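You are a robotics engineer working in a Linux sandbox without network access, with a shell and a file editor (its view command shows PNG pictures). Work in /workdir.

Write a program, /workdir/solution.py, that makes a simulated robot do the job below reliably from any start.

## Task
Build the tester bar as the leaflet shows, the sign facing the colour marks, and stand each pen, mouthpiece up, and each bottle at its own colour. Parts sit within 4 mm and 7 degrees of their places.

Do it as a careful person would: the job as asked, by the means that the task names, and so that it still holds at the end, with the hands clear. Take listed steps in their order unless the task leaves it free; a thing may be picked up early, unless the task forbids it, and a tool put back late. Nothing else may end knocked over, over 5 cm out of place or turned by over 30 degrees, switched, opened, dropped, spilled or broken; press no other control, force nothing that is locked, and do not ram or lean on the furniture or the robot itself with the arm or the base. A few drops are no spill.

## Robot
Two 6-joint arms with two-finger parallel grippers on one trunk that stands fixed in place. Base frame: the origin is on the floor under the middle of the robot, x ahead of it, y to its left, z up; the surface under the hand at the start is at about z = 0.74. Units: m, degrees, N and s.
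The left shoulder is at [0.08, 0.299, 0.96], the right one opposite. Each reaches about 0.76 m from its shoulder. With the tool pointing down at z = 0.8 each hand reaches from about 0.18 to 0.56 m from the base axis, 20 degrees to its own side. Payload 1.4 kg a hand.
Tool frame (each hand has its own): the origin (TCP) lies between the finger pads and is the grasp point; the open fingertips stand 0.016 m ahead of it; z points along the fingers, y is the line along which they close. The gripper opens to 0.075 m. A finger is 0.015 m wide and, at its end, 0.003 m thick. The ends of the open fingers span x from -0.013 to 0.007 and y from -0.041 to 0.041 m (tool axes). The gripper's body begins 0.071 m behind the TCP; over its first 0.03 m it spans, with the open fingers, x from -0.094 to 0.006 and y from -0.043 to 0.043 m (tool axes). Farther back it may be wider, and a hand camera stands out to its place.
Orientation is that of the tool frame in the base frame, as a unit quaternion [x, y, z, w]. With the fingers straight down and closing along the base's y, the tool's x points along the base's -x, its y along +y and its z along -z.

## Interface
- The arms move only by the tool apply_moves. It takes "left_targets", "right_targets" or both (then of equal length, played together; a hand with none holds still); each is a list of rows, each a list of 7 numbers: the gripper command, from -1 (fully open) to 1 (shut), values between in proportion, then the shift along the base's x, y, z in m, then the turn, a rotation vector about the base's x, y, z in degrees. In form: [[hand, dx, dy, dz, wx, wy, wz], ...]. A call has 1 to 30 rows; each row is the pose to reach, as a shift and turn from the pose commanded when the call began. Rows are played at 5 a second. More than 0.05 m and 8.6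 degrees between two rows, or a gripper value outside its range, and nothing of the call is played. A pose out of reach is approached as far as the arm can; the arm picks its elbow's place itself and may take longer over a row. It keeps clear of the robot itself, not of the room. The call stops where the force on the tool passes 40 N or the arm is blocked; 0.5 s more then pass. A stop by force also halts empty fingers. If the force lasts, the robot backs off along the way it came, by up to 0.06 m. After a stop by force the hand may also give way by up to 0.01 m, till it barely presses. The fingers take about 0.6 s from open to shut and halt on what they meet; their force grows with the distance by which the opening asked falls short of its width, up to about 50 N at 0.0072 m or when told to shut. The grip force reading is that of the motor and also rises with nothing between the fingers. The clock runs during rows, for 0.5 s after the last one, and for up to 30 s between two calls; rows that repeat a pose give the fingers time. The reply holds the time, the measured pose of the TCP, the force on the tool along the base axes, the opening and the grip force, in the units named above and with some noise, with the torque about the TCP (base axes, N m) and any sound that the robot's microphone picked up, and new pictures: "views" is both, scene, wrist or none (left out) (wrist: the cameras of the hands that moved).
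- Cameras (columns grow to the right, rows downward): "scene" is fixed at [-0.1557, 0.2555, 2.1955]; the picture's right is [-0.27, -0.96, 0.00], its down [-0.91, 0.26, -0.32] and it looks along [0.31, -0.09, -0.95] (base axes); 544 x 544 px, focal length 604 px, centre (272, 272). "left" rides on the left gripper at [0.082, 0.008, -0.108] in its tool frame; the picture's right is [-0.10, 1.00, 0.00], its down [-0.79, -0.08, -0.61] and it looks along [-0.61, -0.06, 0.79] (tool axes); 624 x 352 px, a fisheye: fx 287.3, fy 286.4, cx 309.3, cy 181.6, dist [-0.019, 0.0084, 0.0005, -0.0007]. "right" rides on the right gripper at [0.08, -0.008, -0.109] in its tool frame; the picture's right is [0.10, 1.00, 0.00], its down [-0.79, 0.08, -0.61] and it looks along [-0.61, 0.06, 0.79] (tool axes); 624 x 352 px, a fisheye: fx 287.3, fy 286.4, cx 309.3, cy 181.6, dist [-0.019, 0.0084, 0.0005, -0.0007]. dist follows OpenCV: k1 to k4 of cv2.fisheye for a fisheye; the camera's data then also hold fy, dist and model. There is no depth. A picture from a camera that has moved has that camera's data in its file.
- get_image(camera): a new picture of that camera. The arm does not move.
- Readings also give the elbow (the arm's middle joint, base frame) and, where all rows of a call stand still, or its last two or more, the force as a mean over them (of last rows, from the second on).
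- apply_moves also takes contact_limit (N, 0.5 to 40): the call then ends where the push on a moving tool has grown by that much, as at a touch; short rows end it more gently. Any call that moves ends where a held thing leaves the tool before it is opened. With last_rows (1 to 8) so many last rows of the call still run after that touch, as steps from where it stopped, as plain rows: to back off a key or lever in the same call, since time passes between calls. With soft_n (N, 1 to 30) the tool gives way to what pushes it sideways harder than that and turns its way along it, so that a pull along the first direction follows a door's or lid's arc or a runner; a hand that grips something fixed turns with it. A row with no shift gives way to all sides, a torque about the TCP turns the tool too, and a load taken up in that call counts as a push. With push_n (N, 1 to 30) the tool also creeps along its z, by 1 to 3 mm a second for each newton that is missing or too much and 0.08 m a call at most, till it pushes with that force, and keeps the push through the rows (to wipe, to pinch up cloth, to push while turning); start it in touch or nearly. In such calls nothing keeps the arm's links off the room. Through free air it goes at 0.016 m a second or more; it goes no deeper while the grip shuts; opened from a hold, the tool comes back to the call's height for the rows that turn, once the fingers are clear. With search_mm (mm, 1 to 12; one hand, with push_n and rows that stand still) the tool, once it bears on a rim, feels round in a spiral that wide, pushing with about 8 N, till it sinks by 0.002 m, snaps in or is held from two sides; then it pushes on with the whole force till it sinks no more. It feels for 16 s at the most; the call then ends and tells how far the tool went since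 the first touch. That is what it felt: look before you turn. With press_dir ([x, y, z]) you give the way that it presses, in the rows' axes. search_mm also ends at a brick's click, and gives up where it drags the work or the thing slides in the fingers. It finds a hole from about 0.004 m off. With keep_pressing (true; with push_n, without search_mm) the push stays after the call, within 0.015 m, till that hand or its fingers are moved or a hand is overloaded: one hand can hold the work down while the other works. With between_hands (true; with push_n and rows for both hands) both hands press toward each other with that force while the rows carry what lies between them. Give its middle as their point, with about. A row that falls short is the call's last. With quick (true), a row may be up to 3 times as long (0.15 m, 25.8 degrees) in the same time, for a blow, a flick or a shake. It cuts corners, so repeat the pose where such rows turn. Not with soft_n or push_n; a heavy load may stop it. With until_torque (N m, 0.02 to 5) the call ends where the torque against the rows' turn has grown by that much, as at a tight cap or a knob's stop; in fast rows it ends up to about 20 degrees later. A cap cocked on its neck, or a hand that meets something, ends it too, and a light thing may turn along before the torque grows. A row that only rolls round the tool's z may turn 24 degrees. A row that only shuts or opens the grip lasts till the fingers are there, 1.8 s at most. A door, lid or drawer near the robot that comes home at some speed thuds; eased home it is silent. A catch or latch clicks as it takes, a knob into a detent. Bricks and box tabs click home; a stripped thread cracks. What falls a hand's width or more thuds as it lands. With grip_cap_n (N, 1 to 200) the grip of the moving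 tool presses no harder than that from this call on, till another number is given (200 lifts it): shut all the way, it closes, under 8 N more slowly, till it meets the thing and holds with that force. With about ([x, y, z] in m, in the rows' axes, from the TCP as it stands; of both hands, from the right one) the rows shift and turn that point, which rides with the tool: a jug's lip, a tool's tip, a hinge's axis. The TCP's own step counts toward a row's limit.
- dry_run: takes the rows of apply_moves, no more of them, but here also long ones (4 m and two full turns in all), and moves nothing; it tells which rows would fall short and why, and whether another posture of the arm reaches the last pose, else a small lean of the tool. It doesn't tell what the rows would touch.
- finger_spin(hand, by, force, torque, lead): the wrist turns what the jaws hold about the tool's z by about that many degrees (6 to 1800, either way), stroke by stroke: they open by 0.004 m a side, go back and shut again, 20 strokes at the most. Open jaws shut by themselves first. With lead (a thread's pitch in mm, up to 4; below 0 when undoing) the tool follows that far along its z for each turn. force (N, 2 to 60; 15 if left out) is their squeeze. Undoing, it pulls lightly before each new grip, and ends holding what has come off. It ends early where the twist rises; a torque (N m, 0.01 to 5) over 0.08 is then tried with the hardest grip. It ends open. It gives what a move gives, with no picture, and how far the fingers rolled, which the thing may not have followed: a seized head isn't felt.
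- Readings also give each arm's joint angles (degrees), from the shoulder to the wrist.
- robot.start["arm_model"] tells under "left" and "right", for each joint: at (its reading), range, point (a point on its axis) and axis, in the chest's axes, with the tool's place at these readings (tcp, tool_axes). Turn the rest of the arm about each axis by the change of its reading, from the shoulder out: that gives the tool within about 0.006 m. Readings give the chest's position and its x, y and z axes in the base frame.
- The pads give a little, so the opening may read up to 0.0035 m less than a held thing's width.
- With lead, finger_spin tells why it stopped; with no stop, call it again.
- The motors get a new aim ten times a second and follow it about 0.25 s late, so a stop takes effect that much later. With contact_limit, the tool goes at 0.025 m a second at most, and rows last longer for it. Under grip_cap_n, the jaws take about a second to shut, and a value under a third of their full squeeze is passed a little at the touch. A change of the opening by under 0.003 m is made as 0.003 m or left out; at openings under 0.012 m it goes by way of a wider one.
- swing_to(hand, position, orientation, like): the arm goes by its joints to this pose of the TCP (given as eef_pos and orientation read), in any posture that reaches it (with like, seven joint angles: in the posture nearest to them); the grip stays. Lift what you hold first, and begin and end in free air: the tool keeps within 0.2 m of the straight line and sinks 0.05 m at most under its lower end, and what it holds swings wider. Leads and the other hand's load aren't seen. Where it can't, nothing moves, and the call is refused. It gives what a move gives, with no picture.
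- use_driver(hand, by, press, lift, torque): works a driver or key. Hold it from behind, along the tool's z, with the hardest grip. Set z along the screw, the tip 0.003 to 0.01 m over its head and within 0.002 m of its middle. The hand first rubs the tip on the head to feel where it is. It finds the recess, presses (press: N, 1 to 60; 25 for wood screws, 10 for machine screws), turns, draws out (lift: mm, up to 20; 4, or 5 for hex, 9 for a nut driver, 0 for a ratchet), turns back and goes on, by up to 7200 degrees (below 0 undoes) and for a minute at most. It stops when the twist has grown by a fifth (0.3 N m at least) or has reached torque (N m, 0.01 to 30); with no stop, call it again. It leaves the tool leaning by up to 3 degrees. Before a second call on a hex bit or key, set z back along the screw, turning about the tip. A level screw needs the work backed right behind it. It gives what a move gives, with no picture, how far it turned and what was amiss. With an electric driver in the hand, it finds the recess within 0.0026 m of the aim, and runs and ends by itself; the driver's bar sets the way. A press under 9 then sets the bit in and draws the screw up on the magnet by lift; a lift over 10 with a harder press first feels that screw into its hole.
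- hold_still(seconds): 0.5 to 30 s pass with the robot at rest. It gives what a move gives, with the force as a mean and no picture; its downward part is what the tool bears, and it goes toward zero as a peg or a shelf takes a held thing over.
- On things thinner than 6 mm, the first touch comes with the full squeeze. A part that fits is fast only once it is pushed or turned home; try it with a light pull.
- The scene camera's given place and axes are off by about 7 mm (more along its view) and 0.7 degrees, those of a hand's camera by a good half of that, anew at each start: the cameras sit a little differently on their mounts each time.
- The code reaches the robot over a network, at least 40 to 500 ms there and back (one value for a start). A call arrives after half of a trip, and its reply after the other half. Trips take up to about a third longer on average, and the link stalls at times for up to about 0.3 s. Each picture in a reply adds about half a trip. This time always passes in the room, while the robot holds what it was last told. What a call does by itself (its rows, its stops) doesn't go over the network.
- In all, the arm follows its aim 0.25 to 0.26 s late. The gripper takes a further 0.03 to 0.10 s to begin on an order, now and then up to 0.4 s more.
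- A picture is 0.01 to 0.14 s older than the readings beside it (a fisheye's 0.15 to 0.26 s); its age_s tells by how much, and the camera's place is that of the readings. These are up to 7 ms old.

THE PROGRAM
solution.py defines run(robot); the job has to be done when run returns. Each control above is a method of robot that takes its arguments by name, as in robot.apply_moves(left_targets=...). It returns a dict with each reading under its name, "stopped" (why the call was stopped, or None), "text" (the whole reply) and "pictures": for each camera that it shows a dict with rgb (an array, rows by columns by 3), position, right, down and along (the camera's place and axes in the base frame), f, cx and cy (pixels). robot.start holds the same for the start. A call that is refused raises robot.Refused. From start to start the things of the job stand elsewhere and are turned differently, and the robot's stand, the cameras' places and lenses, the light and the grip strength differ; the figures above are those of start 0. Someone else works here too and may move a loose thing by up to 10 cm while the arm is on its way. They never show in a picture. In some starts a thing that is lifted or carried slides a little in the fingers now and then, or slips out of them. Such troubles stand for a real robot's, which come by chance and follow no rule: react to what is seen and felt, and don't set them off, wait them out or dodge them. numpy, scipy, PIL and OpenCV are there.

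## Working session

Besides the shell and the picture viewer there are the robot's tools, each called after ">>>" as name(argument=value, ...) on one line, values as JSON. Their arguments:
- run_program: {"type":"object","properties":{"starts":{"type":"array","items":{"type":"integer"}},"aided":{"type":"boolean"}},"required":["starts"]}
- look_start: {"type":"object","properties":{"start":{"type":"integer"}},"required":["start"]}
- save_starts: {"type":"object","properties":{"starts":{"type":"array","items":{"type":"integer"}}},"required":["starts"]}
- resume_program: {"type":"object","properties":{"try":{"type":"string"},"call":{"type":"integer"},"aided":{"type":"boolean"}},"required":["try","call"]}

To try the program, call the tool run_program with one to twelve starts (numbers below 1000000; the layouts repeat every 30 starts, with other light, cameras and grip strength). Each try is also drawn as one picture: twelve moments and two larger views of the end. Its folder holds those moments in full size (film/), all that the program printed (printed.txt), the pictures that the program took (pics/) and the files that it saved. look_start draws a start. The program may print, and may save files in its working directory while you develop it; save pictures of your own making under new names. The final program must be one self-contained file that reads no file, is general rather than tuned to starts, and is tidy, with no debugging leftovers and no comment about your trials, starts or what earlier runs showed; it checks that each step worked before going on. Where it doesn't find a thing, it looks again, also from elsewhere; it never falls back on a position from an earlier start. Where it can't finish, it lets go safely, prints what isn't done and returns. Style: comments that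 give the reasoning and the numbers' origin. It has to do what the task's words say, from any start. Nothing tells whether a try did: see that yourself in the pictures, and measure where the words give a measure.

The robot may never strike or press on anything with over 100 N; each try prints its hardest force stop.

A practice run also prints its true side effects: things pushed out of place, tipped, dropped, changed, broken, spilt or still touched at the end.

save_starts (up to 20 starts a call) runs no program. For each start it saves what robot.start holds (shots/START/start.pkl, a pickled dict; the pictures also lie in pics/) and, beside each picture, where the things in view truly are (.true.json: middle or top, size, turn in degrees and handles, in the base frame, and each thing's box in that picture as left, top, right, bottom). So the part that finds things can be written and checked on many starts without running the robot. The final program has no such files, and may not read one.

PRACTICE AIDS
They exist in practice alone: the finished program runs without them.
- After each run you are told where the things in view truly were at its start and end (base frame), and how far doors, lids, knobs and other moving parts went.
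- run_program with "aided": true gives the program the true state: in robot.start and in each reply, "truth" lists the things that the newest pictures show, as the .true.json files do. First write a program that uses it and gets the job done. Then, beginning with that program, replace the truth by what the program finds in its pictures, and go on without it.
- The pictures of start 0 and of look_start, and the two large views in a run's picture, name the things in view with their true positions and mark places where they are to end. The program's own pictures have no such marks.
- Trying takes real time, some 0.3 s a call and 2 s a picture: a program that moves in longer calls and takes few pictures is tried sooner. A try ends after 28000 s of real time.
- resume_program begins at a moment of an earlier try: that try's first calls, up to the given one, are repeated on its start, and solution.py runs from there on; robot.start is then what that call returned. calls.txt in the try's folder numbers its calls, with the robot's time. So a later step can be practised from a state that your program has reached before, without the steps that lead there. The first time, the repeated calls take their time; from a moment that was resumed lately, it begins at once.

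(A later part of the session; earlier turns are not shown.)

```bash
cd /workdir && cat src/40_arm.py src/50_plan.py && cat dev/mock.py | head -60
```

```text
# ---------------------------------------------------------------- one arm

# Both were measured: the first by pressing on the table, the second in steps of 0.1 degrees.
STIFFNESS = np.array([80, 80, 80, 10, 10, 10]) * DEG  # N m per degree
FRICTION = np.array([0.15, 0.72, 0.5, 0.35, 0.25, 0.27])  # degrees by which a moving joint trails its aim
# By how much the cameras find the joints off their readings: lastingly, and from posture to posture.
OFFSET, PLAY = np.array([2, 0.8, 0.8, 2.5, 1.5, 2.5]) * DEG, 0.15 * DEG
FULL_OPENING, FINGERTIP = 0.075, 0.016

# Spheres round the links: the joint's index, the middle in its frame, the radius.
LINKS = ([(1, (0, 0, z), radius) for z, radius in ((0, 0.06), (0.09, 0.05), (0.18, 0.05), (0.264, 0.05))]
         + [(2, (x, 0, 0.06), 0.045) for x in (0.0, 0.06, 0.12, 0.18, 0.245)]
         + [(3, (x, 0, z), 0.038) for x, z in ((0, -0.04), (0.07, -0.074))]
         + [(6, (x, 0, z), 0.018) for x, z in ((0.01, -0.115), (0.035, -0.115), (0.06, -0.115), (0.082, -0.113))])
ELBOW, WRIST = 4, 9  # how many of the spheres come before these
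PALM_SKIN, FINGER_SKIN = skin(palm_shape(), 14), skin(finger_shape(1), 7)


class Arm:
    """Moves one arm to true poses, in spite of the offsets, sag and friction of its joints."""

    def __init__(self, rig, side):
        self.rig, self.side, bench, start = rig, side, rig.bench, rig.robot.start
        self.joints = bench.add(Joints(side), np.r_[OFFSET, [PLAY] * 6])
        self.palm = bench.add(Node("palm", self.joints, solids=palm_shape()))
        self.fingers = {sign: bench.add(Node("finger", self.palm, solids=finger_shape(sign))) for sign in (-1, 1)}
        self.links = [bench.add(Node("link", solids=[solid])) for solid in link_shapes()]
        self.held = self.plan = None
        self.calibrated = False
        self.read(start)
        mount = inverse(self.tool) @ camera_pose(start["pictures"][side])
        self.camera = bench.add(Node("camera", self.joints, mount), spread(4, 0.5))
        self.aim, self.grip = self.joints.readings, FULL_OPENING
        self.sag = np.zeros(6)

    @property
    def tool(self):
        return self.joints.world

    @property
    def load(self):
        """Points on the held part, in the tool's frame."""
        return self.held and apply(self.held.local, self.held.skin)

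    @property
    def bereft(self):
        """Whether the fingers have closed on the place of the part that they held."""
        return self.held and self.width < kind_of(self.held).width / 2

    def read(self, reply):
        # The angles come rounded to 0.1 degrees; the tool's position tells some of the lost digits.
        q = np.delete(reply[self.side + "_joint angles"], 2)
        position = forward(self.side, q)[:3, 3]
        J = tool_jacobian(self.side, q, position)[:3] * DEG
        q += J.T @ np.linalg.solve(J @ J.T + (0.1 * MM / 0.03) ** 2 * np.eye(3), reply[self.side + "_eef_pos"] - position)
        keep = np.exp(-np.abs(q - self.joints.readings) / 6)  # the play is another after some degrees
        self.rig.bench.fade(self.joints.slots[6:], keep, PLAY)
        self.joints.errors = self.joints.errors * np.r_[np.ones(6), keep]
        self.joints.read(q)
        for link, frame in zip(self.links, link_frames(self.side, self.joints.angles)[1:]):
            link.local = frame
        self.width = reply[self.side + "_grip_width"]
        for sign, finger in self.fingers.items():
            finger.local = shift(y=sign * (self.width + MM) / 2)  # the gap is 1 mm wider than it reads

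    def solve(self, T):
        return solve_joints(self.side, T)

    def spheres(self, q, opening, load=None):
        """Middles and radii that cover the arm in a posture, with the points of a load."""
        frames = link_frames(self.side, q)
        finger = FINGER_SKIN + [0, opening / 2, 0]
        points = np.vstack([PALM_SKIN, finger, finger * [1, -1, 1]] + ([] if load is None else [load]))
        return (np.vstack([[apply(frames[k], middle) for k, middle, _ in LINKS], apply(frames[6], points)]),
                np.r_[[radius for _, _, radius in LINKS], np.zeros(len(points))])

    def send(self, aims, pace=1.0, rest=1, **options):
        """Play a line of joint aims."""
        poses, aims = [], np.clip(aims, JOINT_MIN - STRETCH + 0.5, JOINT_MAX - 0.5)
        for a, b in zip([self.aim, *aims], aims):
            # At full pace a row is half as long as the longest allowed.
            distance, angle = apart(forward(self.side, a), forward(self.side, b))
            rows = int(max(distance / 0.025, angle / 5, np.abs(b - a).max() / 5) / pace) + 1
            poses += [a + (b - a) * (k + 1) / rows for k in range(rows)]
        poses += [poses[-1]] * rest
        for chunk in np.array_split(poses, (len(poses) + 29) // 30):
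            origin = forward(self.side, self.aim)
            rows = [[1 - 2 * self.grip / FULL_OPENING, *(T[:3, 3] - origin[:3, 3]), *rotation_vector(T @ inverse(origin)) / DEG]
                    for T in (forward(self.side, q) for q in chunk)]
            reply = self.rig.call("apply_moves", **{self.side + "_targets": np.array(rows).tolist()}, **options)
            self.aim = chunk[-1]
            if reply["stopped"] or "hand out of reach" in reply["text"]:
                self.renew_aim()
                raise Trouble(f"the {self.side} arm stopped: {reply['stopped'] or 'a row fell short'}")
            if self.bereft:
                raise Trouble(f"the {self.side} hand is empty")

    def renew_aim(self):
        """Rows count from the last command, which is unknown after a stop; a swing to the present pose renews it."""
        self.aim = self.joints.readings  # near enough, should the swing be refused
        aim = self.aim + self.sag
        T = forward(self.side, aim)
        with contextlib.suppress(Trouble):
            self.rig.call("swing_to", hand=self.side, position=T[:3, 3].tolist(), like=np.insert(aim, 2, 0).tolist(),
                          orientation=Rotation.from_matrix(T[:3, :3]).as_quat().tolist())
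            self.aim = aim

    def follow(self, postures, pace=1.0):
        """Go through true postures in free air. Each joint's aim leads by its sag and its friction."""
        aims, aim, at = [], self.aim, self.joints.readings
        for posture in postures:
            wanted = posture - self.joints.offsets
            moves = np.abs(wanted - at) > 0.05
            aim = np.where(moves, wanted + self.sag + np.sign(wanted - at) * FRICTION, aim)
            at = np.where(moves, wanted, at)
            aims.append(aim)
        self.send(aims, pace)
        self.sag += 0.35 * np.clip(at - self.joints.readings, -0.8, 0.8)  # a part only, as joints stick and slip

    def line(self, T, pace=0.4):
        """Take the tool straight to a pose."""
        distance, angle = apart(self.tool, T)
        steps = int(max(distance / 0.012, angle / 4)) + 1
        postures = self.solve(np.array([blend(self.tool, T, (k + 1) / steps) for k in range(steps)]))
        if joint_room(postures[-1]) < -4:
            raise Trouble("a pose is out of reach")
        self.follow(postures, pace)

    def creep(self, points, goals):
        """Bring points of the tool a short way to their goals by the stiff joints, which make the smaller jumps."""
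        q, here = self.joints.angles, apply(self.tool, points)
        weights = np.array([1, 1, 1, 0, 0, 1 if np.ptp(points, axis=0).max() > 0.03 else 0])
        J = np.vstack([tool_jacobian(self.side, q, point)[:3] for point in here]) * DEG * weights
        self.follow([q + np.linalg.solve(J.T @ J + (0.2 * MM) ** 2 * np.eye(6), J.T @ (goals - here).ravel())], 0.25)

    def settle(self, T, points=np.zeros((1, 3)), tolerance=1.5 * MM):
        """Go to a pose and bring points of the tool as near to their places as the sticking joints allow."""
        for tries in range(7):
            distance, angle = apart(self.tool, T)
            if distance > 10 * MM and tries >= 3:
                self.relax()
                raise Trouble(f"something holds the {self.side} hand back")
            if distance > 8 * MM or angle > 1:
                self.line(T)
            elif np.linalg.norm((apply(T, points) - apply(self.tool, points)) * (1, 1, 0.6), axis=1).max() > tolerance:
                self.creep(points, apply(T, points))
            else:
                break

    def press(self, T, point, force, pace=0.25):
        """Go toward a pose, at which a point of the tool is to press down with a force.

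        The wrist is eight times softer than the arm, so each joint's aim leads by its own share."""
        q = self.solve(T)
        lead = -force * tool_jacobian(self.side, q, apply(T, point))[2] / STIFFNESS
        friction = FRICTION * np.tanh((q - self.joints.angles + lead / 2) / 0.2)
        self.send([q - self.joints.offsets + self.sag + lead + friction], pace)

    def relax(self):
        """Stop pressing on whatever the hand touches."""
        self.send([self.joints.readings + self.sag])

        self.grip = opening
        self.send([self.aim], rest=0)


# ---------------------------------------------------------------- ways to handle each kind of part

# Heights from the base's top, as the cameras see them. Parts come to rest on its rims 1 mm above that.
SLOT_FLOOR, PEN_FLOOR, BOTTLE_FLOOR, RIM = -13.5, -5.0, -9.5, 1.0
SHELF_LEVEL, FORK = SLOT_FLOOR + PANEL_BODY, PANEL_TOP - PANEL_BODY
HOVER_UP, HOVER_BACK = 0.012, 0.022  # a carried part stops this far over its first gate, and drawn back along the fingers


class Kind:
    """How a kind of part is gripped and brought to its seat. Lengths are given in mm.

    Gates are the heights over the seat at which the part has to enter something; ends are its
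    points that do so; sides are the headings, in the seat's frame, along which it is best watched."""

    def __init__(self, width, opening, grasps, gates, sides, lift=None, ends=((0, 0, 0),),
                 spins=(0,), seat_spins=(0,), tips=(0,)):
        self.width, self.opening, self.sides = width * MM, opening * MM, np.array(sides)
        self.gates, self.ends = np.array(gates) * MM, np.array(ends) * MM
        self.grasps = [hand(np.array(point) * MM, yaw, pitch) @ shift(z=0 if lift else -FINGERTIP)
                       for _, point, yaw, pitch in grasps]
        self.picks, self.puts = list(itertools.product(spins, tips)), seat_spins
        self.pick_costs = np.array([[grasp[0] + tip / 6 for _, tip in self.picks] for grasp in grasps])
        self.put_costs = np.array([(min(abs(spin), 180 - spin) / 20) ** 2 for spin in self.puts])
        self.pick_poses = np.array([[self.pick_way(grasp, *pick, lift) for pick in self.picks] for grasp in self.grasps])
        self.homes = np.array([[[turn("z", spin) @ grasp @ shift(z=-back) for back in (HOVER_BACK, 0, 0, 0.05)]
                                for spin in self.puts] for grasp in self.grasps])

    @staticmethod
    def pick_way(grasp, spin, tip, lift):
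        """Tool poses in the part's frame: standing off, near the part, at it, holding it, having drawn it out and righted it.

        A sign beyond the upright hand's reach is tipped toward the robot, about its block's front edge.
        Only the far finger has to get behind it, so the hand stays up to 9 mm short. Each degree of tip
        gains 4.6 mm of reach, which the hand has to give back as it rights the sign."""
        edge = shift(0, -25 * MM, -6 * MM)
        tipped = edge @ turn("x", tip) @ inverse(edge)
        entry = pose((tipped @ grasp)[:3, :3], grasp[:3, 3] - min(tip, 9) * MM * tipped[:3, 1])
        drawn = shift(z=lift * MM) @ tipped @ grasp if lift else entry @ shift(z=-0.04)
        righted = shift(0, -4.6 * MM * tip, lift * MM) @ grasp if tip else drawn
        return turn("z", spin) @ np.array([entry @ shift(z=-0.08), entry @ shift(z=-0.03), entry, tipped @ grasp, drawn, righted])

    def put_poses(self, seat, grasp=slice(None)):
        """Tool poses for each spin at a seat: hovering, at the first gate, home, withdrawn."""
        heights = self.gates[0] + HOVER_UP, self.gates[0], 0, 0
        return np.array([shift(z=height) for height in heights]) @ seat @ self.homes[grasp]


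LONG = [(-SLOT_X, 0, 0), (SLOT_X, 0, 0)]
ROUND = dict(sides=(120, 150, 60, 30), seat_spins=(0, -10, 10, -22, 22))
SEATS = {"side panel": dict(gates=[RIM - SLOT_FLOOR], sides=(0, 180), ends=[(0, -30, 0), (0, 30, 0)]),
         "shelf": dict(gates=[TAB_TOP - PANEL_BODY], sides=(90, -90), ends=LONG, seat_spins=(0, 180)),
         "sign": dict(gates=[FORK + NOTCH, FORK, NOTCH], sides=(90, -90), ends=LONG),
         "pen": dict(gates=[SHELF_LEVEL + 6 - PEN_FLOOR, RIM - PEN_FLOOR], **ROUND),
         "bottle": dict(gates=[RIM - BOTTLE_FLOOR], **ROUND)}

# A grasp is its cost, the TCP in the part's frame, and the hand's heading and pitch there. The heights
# keep the fingertips clear of the base (panel), the table (shelf), the shelf (pen) and the bottle's shoulder.
# A bottle is taken by its cap, as the fingers' wide roots then pass over the pen behind it. Pitched
# farther along the shelf or the sign, the gripper's body or the camera would come down on it. The lifts
# exceed the stands' holes by 20 mm or more, as a stretched arm falls short by nearly that much.
KINDS = {
    "side panel": Kind(6, 26, [((pitch / 45) ** 2, (0, -4, 46), yaw, pitch) for yaw in (90, -90) for pitch in (0, 15, 30, 45)],
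                       lift=35, **SEATS["side panel"]),
    "shelf": Kind(42, 62, [((pitch / 35) ** 2, (0, 0, 6.5), 0, pitch) for pitch in (0, 15, 30, -12, -24)],
                  lift=30, spins=(0, 180), **SEATS["shelf"]),
    "sign": Kind(4, 50, [((pitch / 35) ** 2, (0, 0, 78), yaw, pitch) for yaw in (0, 180) for pitch in (-22, -11, 0, 15, 30, 38)],
                 lift=42, tips=range(0, 31, 3), **SEATS["sign"]),
    "pen": Kind(14, 32, [(((pitch - 30) / 22) ** 2, (0, 0, 95), 90, pitch) for pitch in range(25, 66, 5)],
                lift=45, spins=range(0, 360, 12), **SEATS["pen"]),
    "bottle": Kind(14.6, 30, [(((pitch - 40) / 20) ** 2, (0, -max(pitch - 26, 0) / 6, 62.5), 90, pitch)
                              for pitch in (32, 40, 48, -20)],
                   lift=30, spins=range(0, 360, 12), **SEATS["bottle"]),
}

# A fallen part is taken with the fingertips, whose place is given here, just over the table. The hand leans toward
# the part's foot by the 33 degrees that its body allows, so that it is short of level once the part is upright.
# The other slants only serve to lay the part down again where it can be taken that way.
SLANTS = ([(0, 1, 57), (0.5, 1, 65), (1, 1, 75)] + [(2, 1, pitch) for pitch in (90, 105, 120, 135)]
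          + [(2, -1, -pitch) for pitch in (45, 60, 75, 90, 105, 120)])
FALLEN_KINDS = {
    "side panel": Kind(60, 75, [(cost, (0, 0, 40), yaw + 90 * side, pitch) for cost, side, pitch in SLANTS
                                for yaw in (90, -90) if 60 <= abs(pitch) <= 120], **SEATS["side panel"]),
    "shelf": Kind(42, 62, [((pitch / 35) ** 2, (0, 0, 1 + abs(pitch) / 20), 0, pitch) for pitch in (0, 15, 30, -15)],
< truncated lines 253-285 >
...e = (SLOT_X * (2 * self.bench.panels.index(part) - 1), SLOT_Y, SLOT_FLOOR)
        elif part.name == "shelf":
            place = (0, SLOT_Y + TAB_Y, SHELF_LEVEL)
        elif part.name == "sign":
            place = (0, SLOT_Y + FORK_Y, SHELF_LEVEL - NOTCH)
        else:
            row = (PEN_ROW, PEN_FLOOR) if part.name == "pen" else (BOTTLE_ROW, BOTTLE_FLOOR)
            place = (PITCH * (list(COLOURS).index(part.colour) - 2), *row)
        return shift(*np.array(place) * MM)

    def penalty(self, arm, postures, opening, obstacles):
        """Cost of passing near things; some grasps are meant to come within 4 mm of the table."""
        least = min(self.clearance(arm, q, opening, obstacles, floor=TABLE_Z - 0.01) for q in postures)
        return np.inf if least < 2.5 * MM else max(0, 1 - least / (14 * MM)) ** 2 * 5

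    def picks(self, part):
        """Postures and costs of taking a part, by arm, grasp and pick. A part in hand keeps its grasp."""
        kind = kind_of(part)
        postures = np.array([arm.solve(part.world @ kind.pick_poses) for arm in self.arms])
        costs = strain(postures).max(-1) + kind.pick_costs
        for k, arm in enumerate(self.arms):
            costs[k] += np.array([self.shunned[part, arm, grasp] for grasp in range(len(kind.grasps))])[:, None]
            if arm.held is part:
                costs[:], costs[k, arm.plan.grasp, 0] = np.inf, 0
                break
            if arm.held:
                costs[k] = np.inf
        return postures, costs

    def choose(self, part, seat=None):
        """The cheapest way to take a part and, given a seat, to bring it there. Room is only checked for the favourites."""
        kind = kind_of(part)
        obstacles = self.obstacles([part] + [part.parent] * (part.parent is not self.bench.base))
        pick_postures, pick_costs = self.picks(part)
        put_postures = np.array([arm.solve(kind.put_poses(part.world if seat is None else seat)) for arm in self.arms])
        put_costs = strain(put_postures).max(-1) + kind.put_costs
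        if seat is not None and tilt_of(seat) > 45:  # a part that is laid down cannot be spun about its length
            put_costs[..., 1:] = np.inf
        postures, costs, checked = (pick_postures, put_postures), (pick_costs, put_costs), set()
        if any(arm.held is part for arm in self.arms):
            checked.update((0, *index) for index in np.ndindex(pick_costs.shape))
        if seat is None:
            put_costs[:] = 0
            checked.update((1, *index) for index in np.ndindex(put_costs.shape))
        while True:
            total = pick_costs.min(-1) + put_costs.min(-1)
            k, grasp = np.unravel_index(total.argmin(), total.shape)
            if total[k, grasp] == np.inf:
                return NO_PLAN
            best = [(stage, k, grasp, costs[stage][k, grasp].argmin()) for stage in (0, 1)]
            if checked.issuperset(best):
                return Plan(total[k, grasp], self.arms[k], grasp, best[0][3], best[1][3])
            stage, *index = next(option for option in best if option not in checked)
            costs[stage][tuple(index)] += self.penalty(self.arms[k], postures[stage][tuple(index)], kind.opening, obstacles)
            checked.add((stage, *index))

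    def rehearse(self, parts, base_pose, skip=()):
        """Cost of bringing these parts to the base if it lay there, and some bottles stood elsewhere."""
        base = self.bench.base
        kept = [(node, (node.parent, node.local, node.lost)) for node in [base, *parts, *skip]]
        base.local, total = inverse(base.parent.world) @ base_pose, 0.0
        for bottle in skip:
            bottle.lost = True
        for part in parts:
            if part not in skip and not part.lost and not part.fallen and total < np.inf:
                total += self.choose(part, base_pose @ self.seat(part)).cost
                part.parent, part.local = base, self.seat(part)
        for node, state in kept:
            node.parent, node.local, node.lost = state
        return total

    def outline(self, root):
        """Points round a thing's shadow on the table."""
        corners = np.vstack([apply(body.world, body.corners)[:, :2] for body in self.bench.family(root)])
        corners = corners[ConvexHull(corners).vertices]
        return np.vstack([np.linspace(a, b, int(np.linalg.norm(b - a) / 0.01) + 1, endpoint=False)
                          for a, b in zip(corners, np.roll(corners, -1, 0))])

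    @staticmethod
    def base_gaps(poses, points):
        """Distances of points on the table from the base's outline, for each of its poses."""
        local = (points - poses[:, None, :2, 3]) @ poses[:, :2, :2]
        beyond = np.abs(local) - (0.13, 0.06)
        return np.linalg.norm(np.maximum(beyond, 0), axis=-1) + np.minimum(beyond.max(-1), 0)

    def plan_slide(self, parts):
        """The poses through which to slide the base to a good place, and the bottles that are in its way."""
        bench, now = self.bench, self.bench.base.world
        axes = [c + 0.015 * np.arange(min((low - c) // 0.015, 0), max((high - c) // 0.015, 0) + 1)
                for c, low, high in zip(now[:2, 3], (0.27, -0.08), (0.54, 0.36))] + [yaw_of(now) + np.arange(0, 360, 7.5)]
        poses = np.array([flat(*place, now[2, 3]) for place in itertools.product(*axes)])
        start = np.abs(poses - now).sum((1, 2)).argmin()
        standing = [root for root in bench.standing() if root is not bench.base]
        bottles = [root for root in standing if root.name == "bottle" and not root.fallen]
        points = np.vstack([self.outline(root) for root in standing if root not in bottles])
        # A bottle that only the steep grasp can take has to be stood elsewhere first, wherever the base goes.
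        awkward = [bottle for bottle in bottles if self.choose(bottle).cost > 9]
        bottles = [bottle for bottle in bottles if bottle not in awkward]
        gap = np.concatenate([self.base_gaps(some, points).min(1) for some in np.array_split(poses, 60)])
        bottle_gaps = self.base_gaps(poses, np.reshape([bottle.world[:2, 3] for bottle in bottles], (-1, 2))) - BOTTLE_RADIUS * MM
        # The dragged base strays by about a centimetre. Its middle has to stay well on the table.
        inside = bench.over_table(poses[:, :2, 3])
        free = (gap > min(6 * MM, gap[start] - MM)) & (inside > min(0.05, inside[start] - MM))
        toll = 1 + 12 * np.maximum(1 - gap / 0.02, 0) ** 2 + 2 * (bottle_gaps < 0.02).sum(1)
        grid = np.arange(len(poses)).reshape([len(axis) for axis in axes])
        links = []
        for step in itertools.product((-1, 0, 1), repeat=3):
            inner = tuple(slice(max(k, 0), n + min(k, 0)) for k, n in zip(step[:2], grid.shape))
            a, b = grid[inner].ravel(), np.roll(grid, step, (0, 1, 2))[inner].ravel()
            links.append(np.c_[a, b, np.linalg.norm(step) * (toll[a] + toll[b]) / 2][free[a] & free[b] & (a != b)])
        a, b, length = np.vstack(links).T
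        lengths, before = dijkstra(coo_matrix((length, (a.astype(int), b.astype(int))), (len(poses),) * 2),
                                   indices=start, return_predecessors=True)
        # Where it is to stay, all of its holes have to be over the table, and the marks toward the robot.
        holes = poses @ np.array([[x, y, 0, 1] for x in (-0.11, 0.11) for y in (-0.03, 0.04)]).T
        goals = np.flatnonzero((lengths < np.inf) & (poses[:, 0, 1] > 0) & (poses[:, 0, 3] < 0.5)
                               & (bench.over_table(holes[:, :2].transpose(0, 2, 1)).min(1) > 0))
        costs = 0.06 * lengths[goals] + 1.5 * (bottle_gaps[goals] < 0.035).sum(1) + 3 * np.maximum(1 - gap[goals] / 0.03, 0)
        for part in [part for part in parts if part not in awkward and not part.lost and not part.fallen]:
            kind, seats = kind_of(part), poses[goals] @ self.seat(part)
            cheapest = np.full(len(goals), np.inf)
            for arm, picks in zip(self.arms, self.picks(part)[1].min(-1)):
                for grasp in np.flatnonzero(picks < picks.min() + 2):
                    q = arm.solve(kind.put_poses(seats[:, None, None], grasp)[:, :, ::2])
                    cheapest = np.minimum(cheapest, picks[grasp] + (strain(q).max(-1) + kind.put_costs).min(1))
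            goals, costs = goals[cheapest < np.inf], (costs + cheapest)[cheapest < np.inf]
        # So far only reach was weighed; the best of these places are rehearsed with all that stands around.
        tried, options = [], []
        for goal in goals[np.argsort(costs)]:
            if len(options) == 3 or len(tried) == 40:
                break
            if any(np.all(np.less(apart(poses[goal], other), (0.025, 10))) for other in tried):
                continue
            tried.append(poses[goal])
            way = [goal]
            while way[0] != start:
                way.insert(0, before[way[0]])
            blocking = awkward + [bottle for bottle, gaps in zip(bottles, bottle_gaps[way].T)
                                  if len(way) > 1 and (gaps.min() < min(0.016, gaps[0] - MM) or gaps[-1] < 0.025)]
            cost = self.rehearse(parts, poses[goal], blocking) + 0.06 * lengths[goal] + 2.5 * len(blocking)
            if cost < np.inf:
                options.append((cost, poses[way], blocking))
        if not options:
            raise Trouble("there is no place for the base from which all parts can be reached")
        return min(options, key=first)[1:]

    def plan_stroke(self, way):
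        """The grip that takes the base farthest along its way: the arm, the widths, the grip, the poses."""
        # What stands on the base rides along, so it only counts at the first pose.
        at_first, later = self.obstacles([self.bench.base]), self.obstacles(self.bench.family(self.bench.base))
        options = []
        for arm, (widths, grip, cost) in itertools.product([arm for arm in self.arms if not arm.held], BASE_GRIPS):
            q = arm.solve(np.r_[[way[0] @ shift(z=0.045) @ grip], way @ grip])
            good = np.cumprod((joint_room(q) > 6) & (np.abs(q[:, 4] - 90) < 40)).sum()
            if good > 2:
                options.append((good - 2 * cost - 2 * strain(q[:good]).mean(), good, arm, widths, grip, q))
        best = (-np.inf,)
        for merit, good, arm, widths, grip, q in sorted(options, key=lambda option: -option[0]):
            if merit > best[0]:
                clear = next((k for k in range(good)
                              if self.clearance(arm, q[k], widths[0], at_first if k < 2 else later) < 6 * MM), good)
                if clear > 2 and merit - good + clear > best[0]:
                    best = (merit - good + clear, arm, widths, grip, way[:clear - 1])
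        if len(best) == 1:
            raise Trouble("no hand can get a hold of the base")
        return best[1:]
"""kinematic stand-in for the robot: runs the whole logic without pictures.  mock.py MODE SEED..."""
import sys,io,traceback; sys.path.insert(0,'/workdir/dev')
from tplan import *
import sol
np.set_printoptions(precision=3,suppress=True,linewidth=200,legacy='1.25')
sol.DEBUG=lambda *a,**k:0; sol.FRICTION[:]=0; sol.STIFFNESS[:]=1e5
def send(arm,aims,pace=1,rest=1):
    J=arm.rig; aims=np.clip(aims,JOINT_MIN-STRETCH+.5,JOINT_MAX-.5); B=J.bench
    ob=[b for b in B.bodies() if B.table in b.lineage() and b not in J.legit]; O=J.obstacles(J.legit)
    for a,b in zip([arm.aim,*aims],aims):
        for q in np.linspace(a,b,int(np.abs(b-a).max()/4)+2)[1:]:
            p,r=arm.spheres(q,arm.grip); d=min((s.distance(p[ELBOW:])-r[ELBOW:]+.008*(r[ELBOW:]>0)).min() for s in BODY)
            if d<.013: raise Trouble('BODY')
            arm.aim=q; arm.joints.read(q); p,r=arm.spheres(arm.joints.angles,arm.width,arm.load)
            for body,(c,rad,v,h) in zip(ob,O):
                near=np.sum((p-c)**2,1)<(rad+r)**2
                if near.any() and (h.distance(apply(v,p[near]))-r[near]).min()<-.001: J.hit[J.doing+'>'+label(body)]+=1
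            if J.gap(arm,arm.joints.angles,J.other(arm).joints.angles)<-.012: J.hit[J.doing+'>arm']+=1
            if J.drop and arm.held is J.drop[0] and J.doing.startswith('put') and J.rng.random()<.2: J.let_fall(arm); raise Trouble('the hand is empty')
    arm.width=J.shut if arm.grip==0 else arm.grip+.008*(J.doing=='stroke')
    for link,frame in zip(arm.links,link_frames(arm.side,arm.joints.angles)[1:]): link.local=frame
Arm.send=send; Seating.observe=lambda s,w=True:s.job.watch.update([(s.part.name,bool(s.watcher))])
class Mock(Job):
    legit=(); doing='-'; shut=0; drop=None
    def call(s,name,**k): return dict(stopped=None,text='')
    def picture(s,arm=None): return None
    def true_off(s,p): return ''
    def free(s,r,gap):
        o=s.outline(r); oth=np.vstack([s.outline(x) for x in s.bench.standing() if x is not r])
        if any(x.hull.distance(apply(inverse(x.world),np.c_[o,np.full(len(o),.745)])).min()<0 for x in s.bench.standing() if x is not r): return False
        return cdist(o,oth).min()>gap and s.bench.over_table(r.middle[:2])>.02 and o[:,0].min()>.19
    def jiggle(s,r,d,a,gap=.025):
        W=r.world
        for _ in range(30):
            t=s.rng.uniform(0,6.3); m=d()*np.array([np.cos(t),np.sin(t)]); c=W[:2,3]+m
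            if r.name=='sign block' and c[0]>.67 or c[0]>.66 and r.name!='leaflet' or abs(c[1])>.57: continue
            s.bench.stand(r,shift(*m)@W@turn('z',s.rng.normal(0,a)),1,1)
            if s.free(r,gap): return m
        s.bench.stand(r,W,1,1)
    def find(s,p,root):
        s.shares=dict.fromkeys([None,*s.parts],1.)
        if root is s.mover and s.doing[:5] in('fetch','strok'): s.mover=None; s.log.append(f'moved {label(root)} {s.jiggle(root,lambda:s.rng.uniform(.03,.1),8)}')
        return True
    def locate(s,*a,**k): return 1.
    def edge_on(s,*a): return False
    def let_fall(s,arm):
        part=arm.held; s.drop=None; arm.held=None; at=part.middle[:2]; s.bench.lose(part); part.lost=False
        for k in range(200):
            rest=part.rests[-1 if part.name=='bottle' else s.rng.integers(len(part.rests))][0]
            s.bench.stand(part,flat(*at+s.rng.normal(0,.03+k*.001,2),s.rng.uniform(0,360),.74)@shift(*-apply(rest,part.centre)[:2])@rest,1,1)
            if s.free(part,.008): break
        s.log.append(f'fell {label(part)} {part.middle[:2]}')
    def within(s,tag,legit,f,*a):
        old=s.doing,s.legit; s.doing,s.legit=tag,legit
        try: return f(*a)
        finally: s.doing,s.legit=old
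    def fetch(s,part,plan): s.shut=kind_of(part).width; s.cost=max(s.cost,plan.cost); return s.within('fetch '+part.name,[part,part.parent],super().fetch,part,plan)
    def put(s,arm,*a): return s.within('put '+arm.held.name,[],super().put,arm,*a)
    def stroke(s,way):
        s.within('stroke',s.bench.family(s.bench.base),super().stroke,way); s.strokes+=1; s.jiggle(s.bench.base,lambda:s.rng.uniform(0,.01),2,.001)
```

```bash
cd /workdir && sed -n 1,300p src/60_job.py
```

```text
# ---------------------------------------------------------------- the job

GRIPPED = spread((1, 0.4, 1), (0.4, 0.7, 0.4))  # in the tool's frame: the pads fix all but their own plane
SLIDING = spread((5, 0.3, 5), (0.5, 7, 0.5))
ASTRAY = spread((4, 4, 6), (4, 4, 2))  # of a part that has missed its seat
CLEAR_GAIN = 0.13  # a wrong pose can win some edges by chance, but hardly so large a share
WHOLE_TABLE = (0.47, 0.13), (0.32, 0.65)  # the middle and the reach of a search, wider than the hands reach
OVERVIEWS = [("right", 10), ("right", 45), ("left", 25), ("left", -20)]  # headings that together cover the table


class Seating:
    """Lowers a held part to a place in a thing's frame, through the gates on the way.

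    The joints stick and jump by about a millimetre, and the chamfers catch 1.4 mm. So at each gate the
    part is aimed by picture and touched down, and lifted and aimed again if it does not enter."""

    def __init__(self, job, arm, root, place):
        self.job, self.arm, self.root, self.place = job, arm, root, place
        self.part, self.kind, self.watcher = arm.held, kind_of(arm.held), None

    @property
    def ends(self):
        """The points that have to enter, in the tool's frame."""
        return apply(self.part.local, self.kind.ends)

    def sway(self, height):
        """How far the parts that guide this one at a height have moved sideways from their own seats."""
        bench, seat = self.job.bench, self.job.seat
        if self.part in (bench.shelf, bench.sign):
            guides = [(panel, (0, 0, PANEL_BODY * MM)) for panel in bench.panels]
        elif self.part in bench.pens and height > 0.03:
            guides = [(bench.shelf, (self.place[0, 3], 0, 0))]
        else:
            return np.zeros(3)
        shifts = [apply(guide.world, point) - apply(bench.base.world @ seat(guide), point) for guide, point in guides]
        return np.clip(np.mean(shifts, 0), -2 * MM, 2 * MM) * (1, 1, 0)

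    def goal(self, height=0.0):
        return shift(*self.sway(height) + (0, 0, height)) @ self.root.world @ self.place

    def tool(self, height):
        return self.goal(height) @ inverse(self.part.local)

    def misses(self, height=0.0):
        return apply(self.part.world, self.kind.ends) - apply(self.goal(height), self.kind.ends)

    def through(self, gate):
        return self.misses(gate)[:, 2].max() < -2.8 * MM  # deeper than a chamfer

    def observe(self, watched=True):
        """Place the thing that is to take the part, and then the part in the fingers, anew."""
        job, arm, root = self.job, self.arm, self.root
        pictures = [job.picture(eye) for eye in (watched and self.watcher, arm) if eye]
        DEBUG(job.note(self, pictures), end='')
        if root is not job.bench.table and not any([job.find(picture, root) for picture in pictures]):
            job.bench.lose(root)
            raise Trouble(f"the {root.name} is not where it was")
        DEBUG('' if root is job.bench.table else f" base {job.shares[None]:.2f}", end='')
        job.bench.loosen(self.part, 0.2 * GRIPPED, arm.tool)
        pictures = [picture for picture in pictures[:-1] if job.in_view(picture, self.part)] + pictures[-1:]
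        before, fits = job.bench.snapshot(), []
        for slack in (SLIDING, 2.5 * SLIDING):
            job.bench.recall(before)
            shares = np.nan_to_num([job.locate(picture, self.part, None if job.edge_on(picture, self.part) else slack,
                                               arm.tool, CLEAR_GAIN) for picture in pictures])
            fits.append((shares, job.bench.snapshot()))
            DEBUG('', np.round(shares, 2), end='')
            if shares[0] >= SHOWN:
                break
        shares, best = max(fits, key=lambda fit: fit[0].sum())  # a true slide suits both pictures
        job.bench.recall(best)
        DEBUG('', job.report(self.part))
        if max(shares) < SHOWN:
            raise Trouble(f"the {label(self.part)} cannot be made out in the fingers")

    def enter(self, gate):
        """Bring the part through one gate."""
        arm = self.arm
        for attempt in range(12):
            # From the third try on the aim spirals outward, in case the pictures mislead by a little.
            aside = 0.3 * MM * max(attempt - 1, 0) * np.array([np.cos(2.4 * attempt), np.sin(2.4 * attempt), 0])
            for look in range(3):
                arm.settle(shift(*aside) @ self.tool(gate + 3.5 * MM), self.ends, MM)
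                self.observe(look == 0)
                if np.linalg.norm((self.misses(gate) - aside)[:, :2], axis=1).max() < 1.2 * MM:
                    break
            if np.linalg.norm(self.misses(gate), axis=1).max() > 0.014:
                raise Trouble(f"the {label(self.part)} or the {self.root.name} has moved")
            arm.creep(self.ends, apply(self.goal(gate - 4 * MM), self.kind.ends) + aside)
            DEBUG("  creep", round(gate / MM), (self.misses(gate) / MM).round(1).tolist())
            if not self.through(gate) and np.linalg.norm(self.misses(gate)[:, :2], axis=1).max() < 4 * MM:
                # 2 N work a part off a chamfer, and are too little to push the base away.
                arm.press(shift(z=-3 * MM - self.misses(gate)[:, 2].max()) @ arm.tool, self.ends.mean(0), 2, 1)
                DEBUG("  press", round(gate / MM), (self.misses(gate) / MM).round(1).tolist())
            if self.through(gate):
                return
            arm.relax()
            arm.line(shift(z=4 * MM) @ arm.tool)
        raise Trouble(f"the {label(self.part)} does not go in")

    def lower(self, gates):
        """Bring the part home, and make sure of it, as only then it stays standing when the fingers open."""
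        for gate in gates:
            if not self.through(gate):
                self.enter(gate)
        if not len(gates):
            self.arm.settle(self.tool(3 * MM), self.ends)
        for force in (1, 2.5, 4):
            if self.misses()[:, 2].max() > 1.2 * MM:
                self.arm.press(self.tool(-0.5 * MM), self.ends.mean(0), force)
                DEBUG("  push", (self.misses() / MM).round(1).tolist())
        self.arm.relax()
        if len(gates):
            self.observe()
            if self.misses()[:, 2].max() > 3.5 * MM:
                raise Trouble(f"the {label(self.part)} does not go home")


class Job(Planner):
    """The steps of the job, each checked by a picture."""

    def __init__(self, robot):
        super().__init__(robot)
        bench = self.bench
        self.parts = [*bench.panels, bench.shelf, bench.sign, *bench.pens, *reversed(bench.bottles)]  # in the leaflet's order
        self.done, self.inspected = set(), False
        self.arranged = None  # where the base lay when all parts were found to be in reach
        self.slides = 0
        self.source = None  # what the part that was taken last stood on, and where
        self.tints = {}

    # ------------------------------------------------------------ finding everything

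    def survey(self):
        """Find the things from above, and confirm them with the hands' cameras."""
        bench = self.bench
        for arm in self.arms:
            self.calibrate(arm, Picture(self.robot.start["pictures"][arm.side], arm.camera))
            self.park(arm, 88)
        scene = self.picture()
        doubtful = bench.sweep(scene, *WHOLE_TABLE)
        bench.measure_table(scene)
        for side, yaw in OVERVIEWS:
            if doubtful:
                picture, seen = self.overview(side, yaw, doubtful)
                doubtful = [root for root in doubtful if root not in seen]
                if side == "right":  # the two cameras' casts differ
                    self.note_tints(picture, [part for part in bench.pens + bench.bottles if self.root_of(part) in seen])
                DEBUG("unseen", [label(root) for root in doubtful])
        self.confirm(doubtful)

    def read_colours(self):
        """Name the pens and the bottles; the right camera looks closer at those that it has hardly seen."""
        for group in (self.bench.pens, self.bench.bottles):
            for part in group:
                for aside in (0, 35, -35):
                    if self.tints.get(part, [0])[0] < 40:
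                        self.note_tints(self.look_at(self.root_of(part), self.arms[1], aside=aside), [part])
                if not self.tints[part][0]:
                    raise Trouble(f"a {part.name}'s colour cannot be seen")
        for group in (self.bench.pens, self.bench.bottles):
            for part, name in zip(group, name_colours(np.array([self.tints[part][1] for part in group]))):
                part.paint(name)
            DEBUG([(part.colour, round(self.tints[part][0])) for part in group])

    def overview(self, side, yaw, roots):
        """Look over the table along a heading. Returns the picture and those of the things that it confirms."""
        arm = self.arms[list(SIDES).index(side)]
        self.travel(arm, arm.solve(hand(apply(flat(*shoulder(side)[:2], yaw), (0.23, 0, 1.04)), yaw, 8)))
        picture = self.picture(arm)
        return picture, [root for root in roots if self.in_view(picture, root) and self.find(picture, root)
                         and self.shares[None] >= SURE]

    def confirm(self, roots):
        """Look at some things from near by. Those that are not there count as lost."""
        for root in roots:
            arm = min(self.arms, key=lambda arm: np.linalg.norm(root.world[:3, 3] - shoulder(arm.side)) + bool(arm.held))
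            with contextlib.suppress(Trouble):
                self.look_at(root, arm)

    def hunt(self):
        """Search for the lost things: from above, then with the hands' cameras."""
        bench = self.bench
        for side, yaw in [("scene", 0), *OVERVIEWS, *[(side, yaw - 18) for side, yaw in OVERVIEWS]]:
            if not any(root.lost for root in bench.roots):
                break
            if side == "scene":
                for arm in self.arms:
                    self.park(arm, 88)
                picture, area = self.picture(), WHOLE_TABLE
                for root in bench.standing():  # the closer looks have since corrected the things, but not this camera
                    self.locate(picture, root)
            else:
                picture, _ = self.overview(side, yaw, bench.standing()[1:])
                area = apply(flat(*shoulder(side)[:2], yaw), (0.36, 0, 0))[:2], (0.24, 0.24)
            self.confirm(bench.sweep(picture, *area))
        if any(root.lost for root in bench.roots):
            raise Trouble("not found: " + ", ".join(label(root) for root in bench.roots if root.lost))

    def note_tints(self, picture, parts):
        """Keep each part's tint from the picture that shows the most of it."""
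        for part in parts:
            new = tint(picture, self.bench.bodies(), part)
            self.tints[part] = max(self.tints.get(part, new), new, key=first)

    def root_of(self, part):
        return part if part.parent is self.bench.table else part.parent

    def approach(self, arm, thing, poses):
        """Take the hand through poses in a thing's frame. It looks from each, as someone may move the thing."""
        root, planned = self.root_of(thing), thing.world
        self.travel(arm, arm.solve(planned @ poses[0]))
        for k, T in enumerate(poses):
            if k:
                arm.settle(thing.world @ T, tolerance=3 * MM)
            found = self.find(self.picture(arm), root)
            DEBUG("approach", found, round(self.shares[None], 2), apart(planned, thing.world))
            if not found or np.any(np.greater(apart(planned, thing.world), (0.02, 10))):
                arm.line(shift(z=0.03) @ arm.tool @ inverse(T) @ poses[0])
                self.look_at(root, arm, self.picture(arm))
                raise Trouble(f"the {label(root)} has moved")
        arm.settle(thing.world @ poses[-1], tolerance=3 * MM)  # from here on the fingers have no room for a correction

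    # ------------------------------------------------------------ the base

    def arrange(self, parts):
        """Slide the base to where the hands can reach all its holes."""
        base = self.bench.base
        self.slides += 1
        # Three strokes take it anywhere. After twice as many, or with parts on it, any place in reach will do.
        if (self.done or self.slides > 6) and self.rehearse(parts, base.world) < np.inf:
            self.arranged = base.world
            return
        way, blocking = self.plan_slide(parts)
        DEBUG("slide", len(way), way[-1][:2, 3].round(3), round(yaw_of(way[-1])), len(blocking))
        for bottle in blocking:
            self.set_aside(bottle, way)
        if len(way) > 1:
            self.stroke(way)
        if np.all(np.less(apart(base.world, way[-1]), (0.03, 12))) and self.rehearse(parts, base.world) < np.inf:
            self.arranged = base.world

    def stroke(self, way):
        """Drag the base along its way, as far as one grip takes it."""
        base = self.bench.base
        arm, (opening, width), grip, poses = self.plan_stroke(way)
        arm.set_grip(opening)
        self.approach(arm, base, [shift(z=0.045) @ grip, shift(z=0.012) @ grip])
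        held = None
        try:
            arm.settle(base.world @ grip, tolerance=MM)
            DEBUG("base depth", arm.tool[2, 3] - (base.world @ grip)[2, 3])
            if arm.tool[2, 3] - (base.world @ grip)[2, 3] > 3.5 * MM:
                raise Trouble("the fingers missed the base's holes")
            arm.set_grip(width - 8 * MM)  # gives the full squeeze, yet fingers that have missed reach no other hole
            DEBUG("base width", arm.width, width)
            if abs(arm.width - width) > 4 * MM:
                raise Trouble("the fingers missed the base's holes")
            held = inverse(base.world) @ arm.tool
            arm.follow(arm.solve(poses[1:] @ held), 0.35)
        finally:
            arm.relax()
            if held is not None:
                lies = arm.tool @ inverse(held)
                self.bench.stand(base, flat(*lies[:2, 3], yaw_of(lies), base.world[2, 3]), 5, 3)
            arm.set_grip(opening)
            arm.line(shift(z=0.06) @ arm.tool)
        self.look_at(base, arm, self.picture(arm))

    def free_spots(self, thing, way, near):
        """Spots on the table for a thing, off the base's way: those with the most room first, and then the nearest."""
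        spots = np.array(list(itertools.product(np.arange(0.28, 0.5, 0.02), np.arange(-0.45, 0.55, 0.02))))
        others = np.vstack([self.outline(root) for root in self.bench.standing() if root is not thing])
        room = np.minimum.reduce([cdist(spots, others).min(1), self.base_gaps(way, spots).min(0), self.bench.over_table(spots)])
        merit = np.minimum(room, 0.09) - 0.1 * np.linalg.norm(spots - near, axis=1)
        return [spots[k] for k in np.argsort(-merit)[:90:3] if room[k] > 0.04]

    def cost_from(self, part, place, seat):
        """What bringing a part to its seat would cost if it had been put at a place on the table."""
        kept = part.parent, part.local, part.fallen, [arm.held for arm in self.arms]
        part.parent, part.local = self.bench.table, inverse(self.bench.table.world) @ place
        part.fallen = is_fallen(part, place)
        for arm in self.arms:
            arm.held = None
        cost = self.choose(part, seat).cost
        part.parent, part.local, part.fallen, (self.arms[0].held, self.arms[1].held) = kept
        return cost

    def set_aside(self, part, way):
        """Put a bottle or a fallen part on a free spot, off the base's way, from which it can be brought to its seat."""
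        table, seat, options = self.bench.table, way[-1] @ self.seat(part), []
        side = "left" if part.name in ("side panel", "shelf") or seat[1, 3] > 0.2 else "right"
        others = np.vstack([self.outline(root) for root in self.bench.standing() if root is not part])
        rests, turns = (RESTS[part.name], (-90, 90, 45, 135, -45, -135)) if part.fallen else ([np.eye(4)], [-90])
        for spot, rest, yaw in itertools.product(self.free_spots(part, way, (0.36, 0.2 * SIDES[side])), rests, turns):
            place = flat(*spot, heading(side, spot) + yaw, table.world[2, 3]) @ shift(*-apply(rest, part.centre)[:2]) @ rest
            plan = self.choose(part, place) if cdist(apply(place, part.skin)[:, :2], others).min() > 0.015 else NO_PLAN
            if plan.arm:
```

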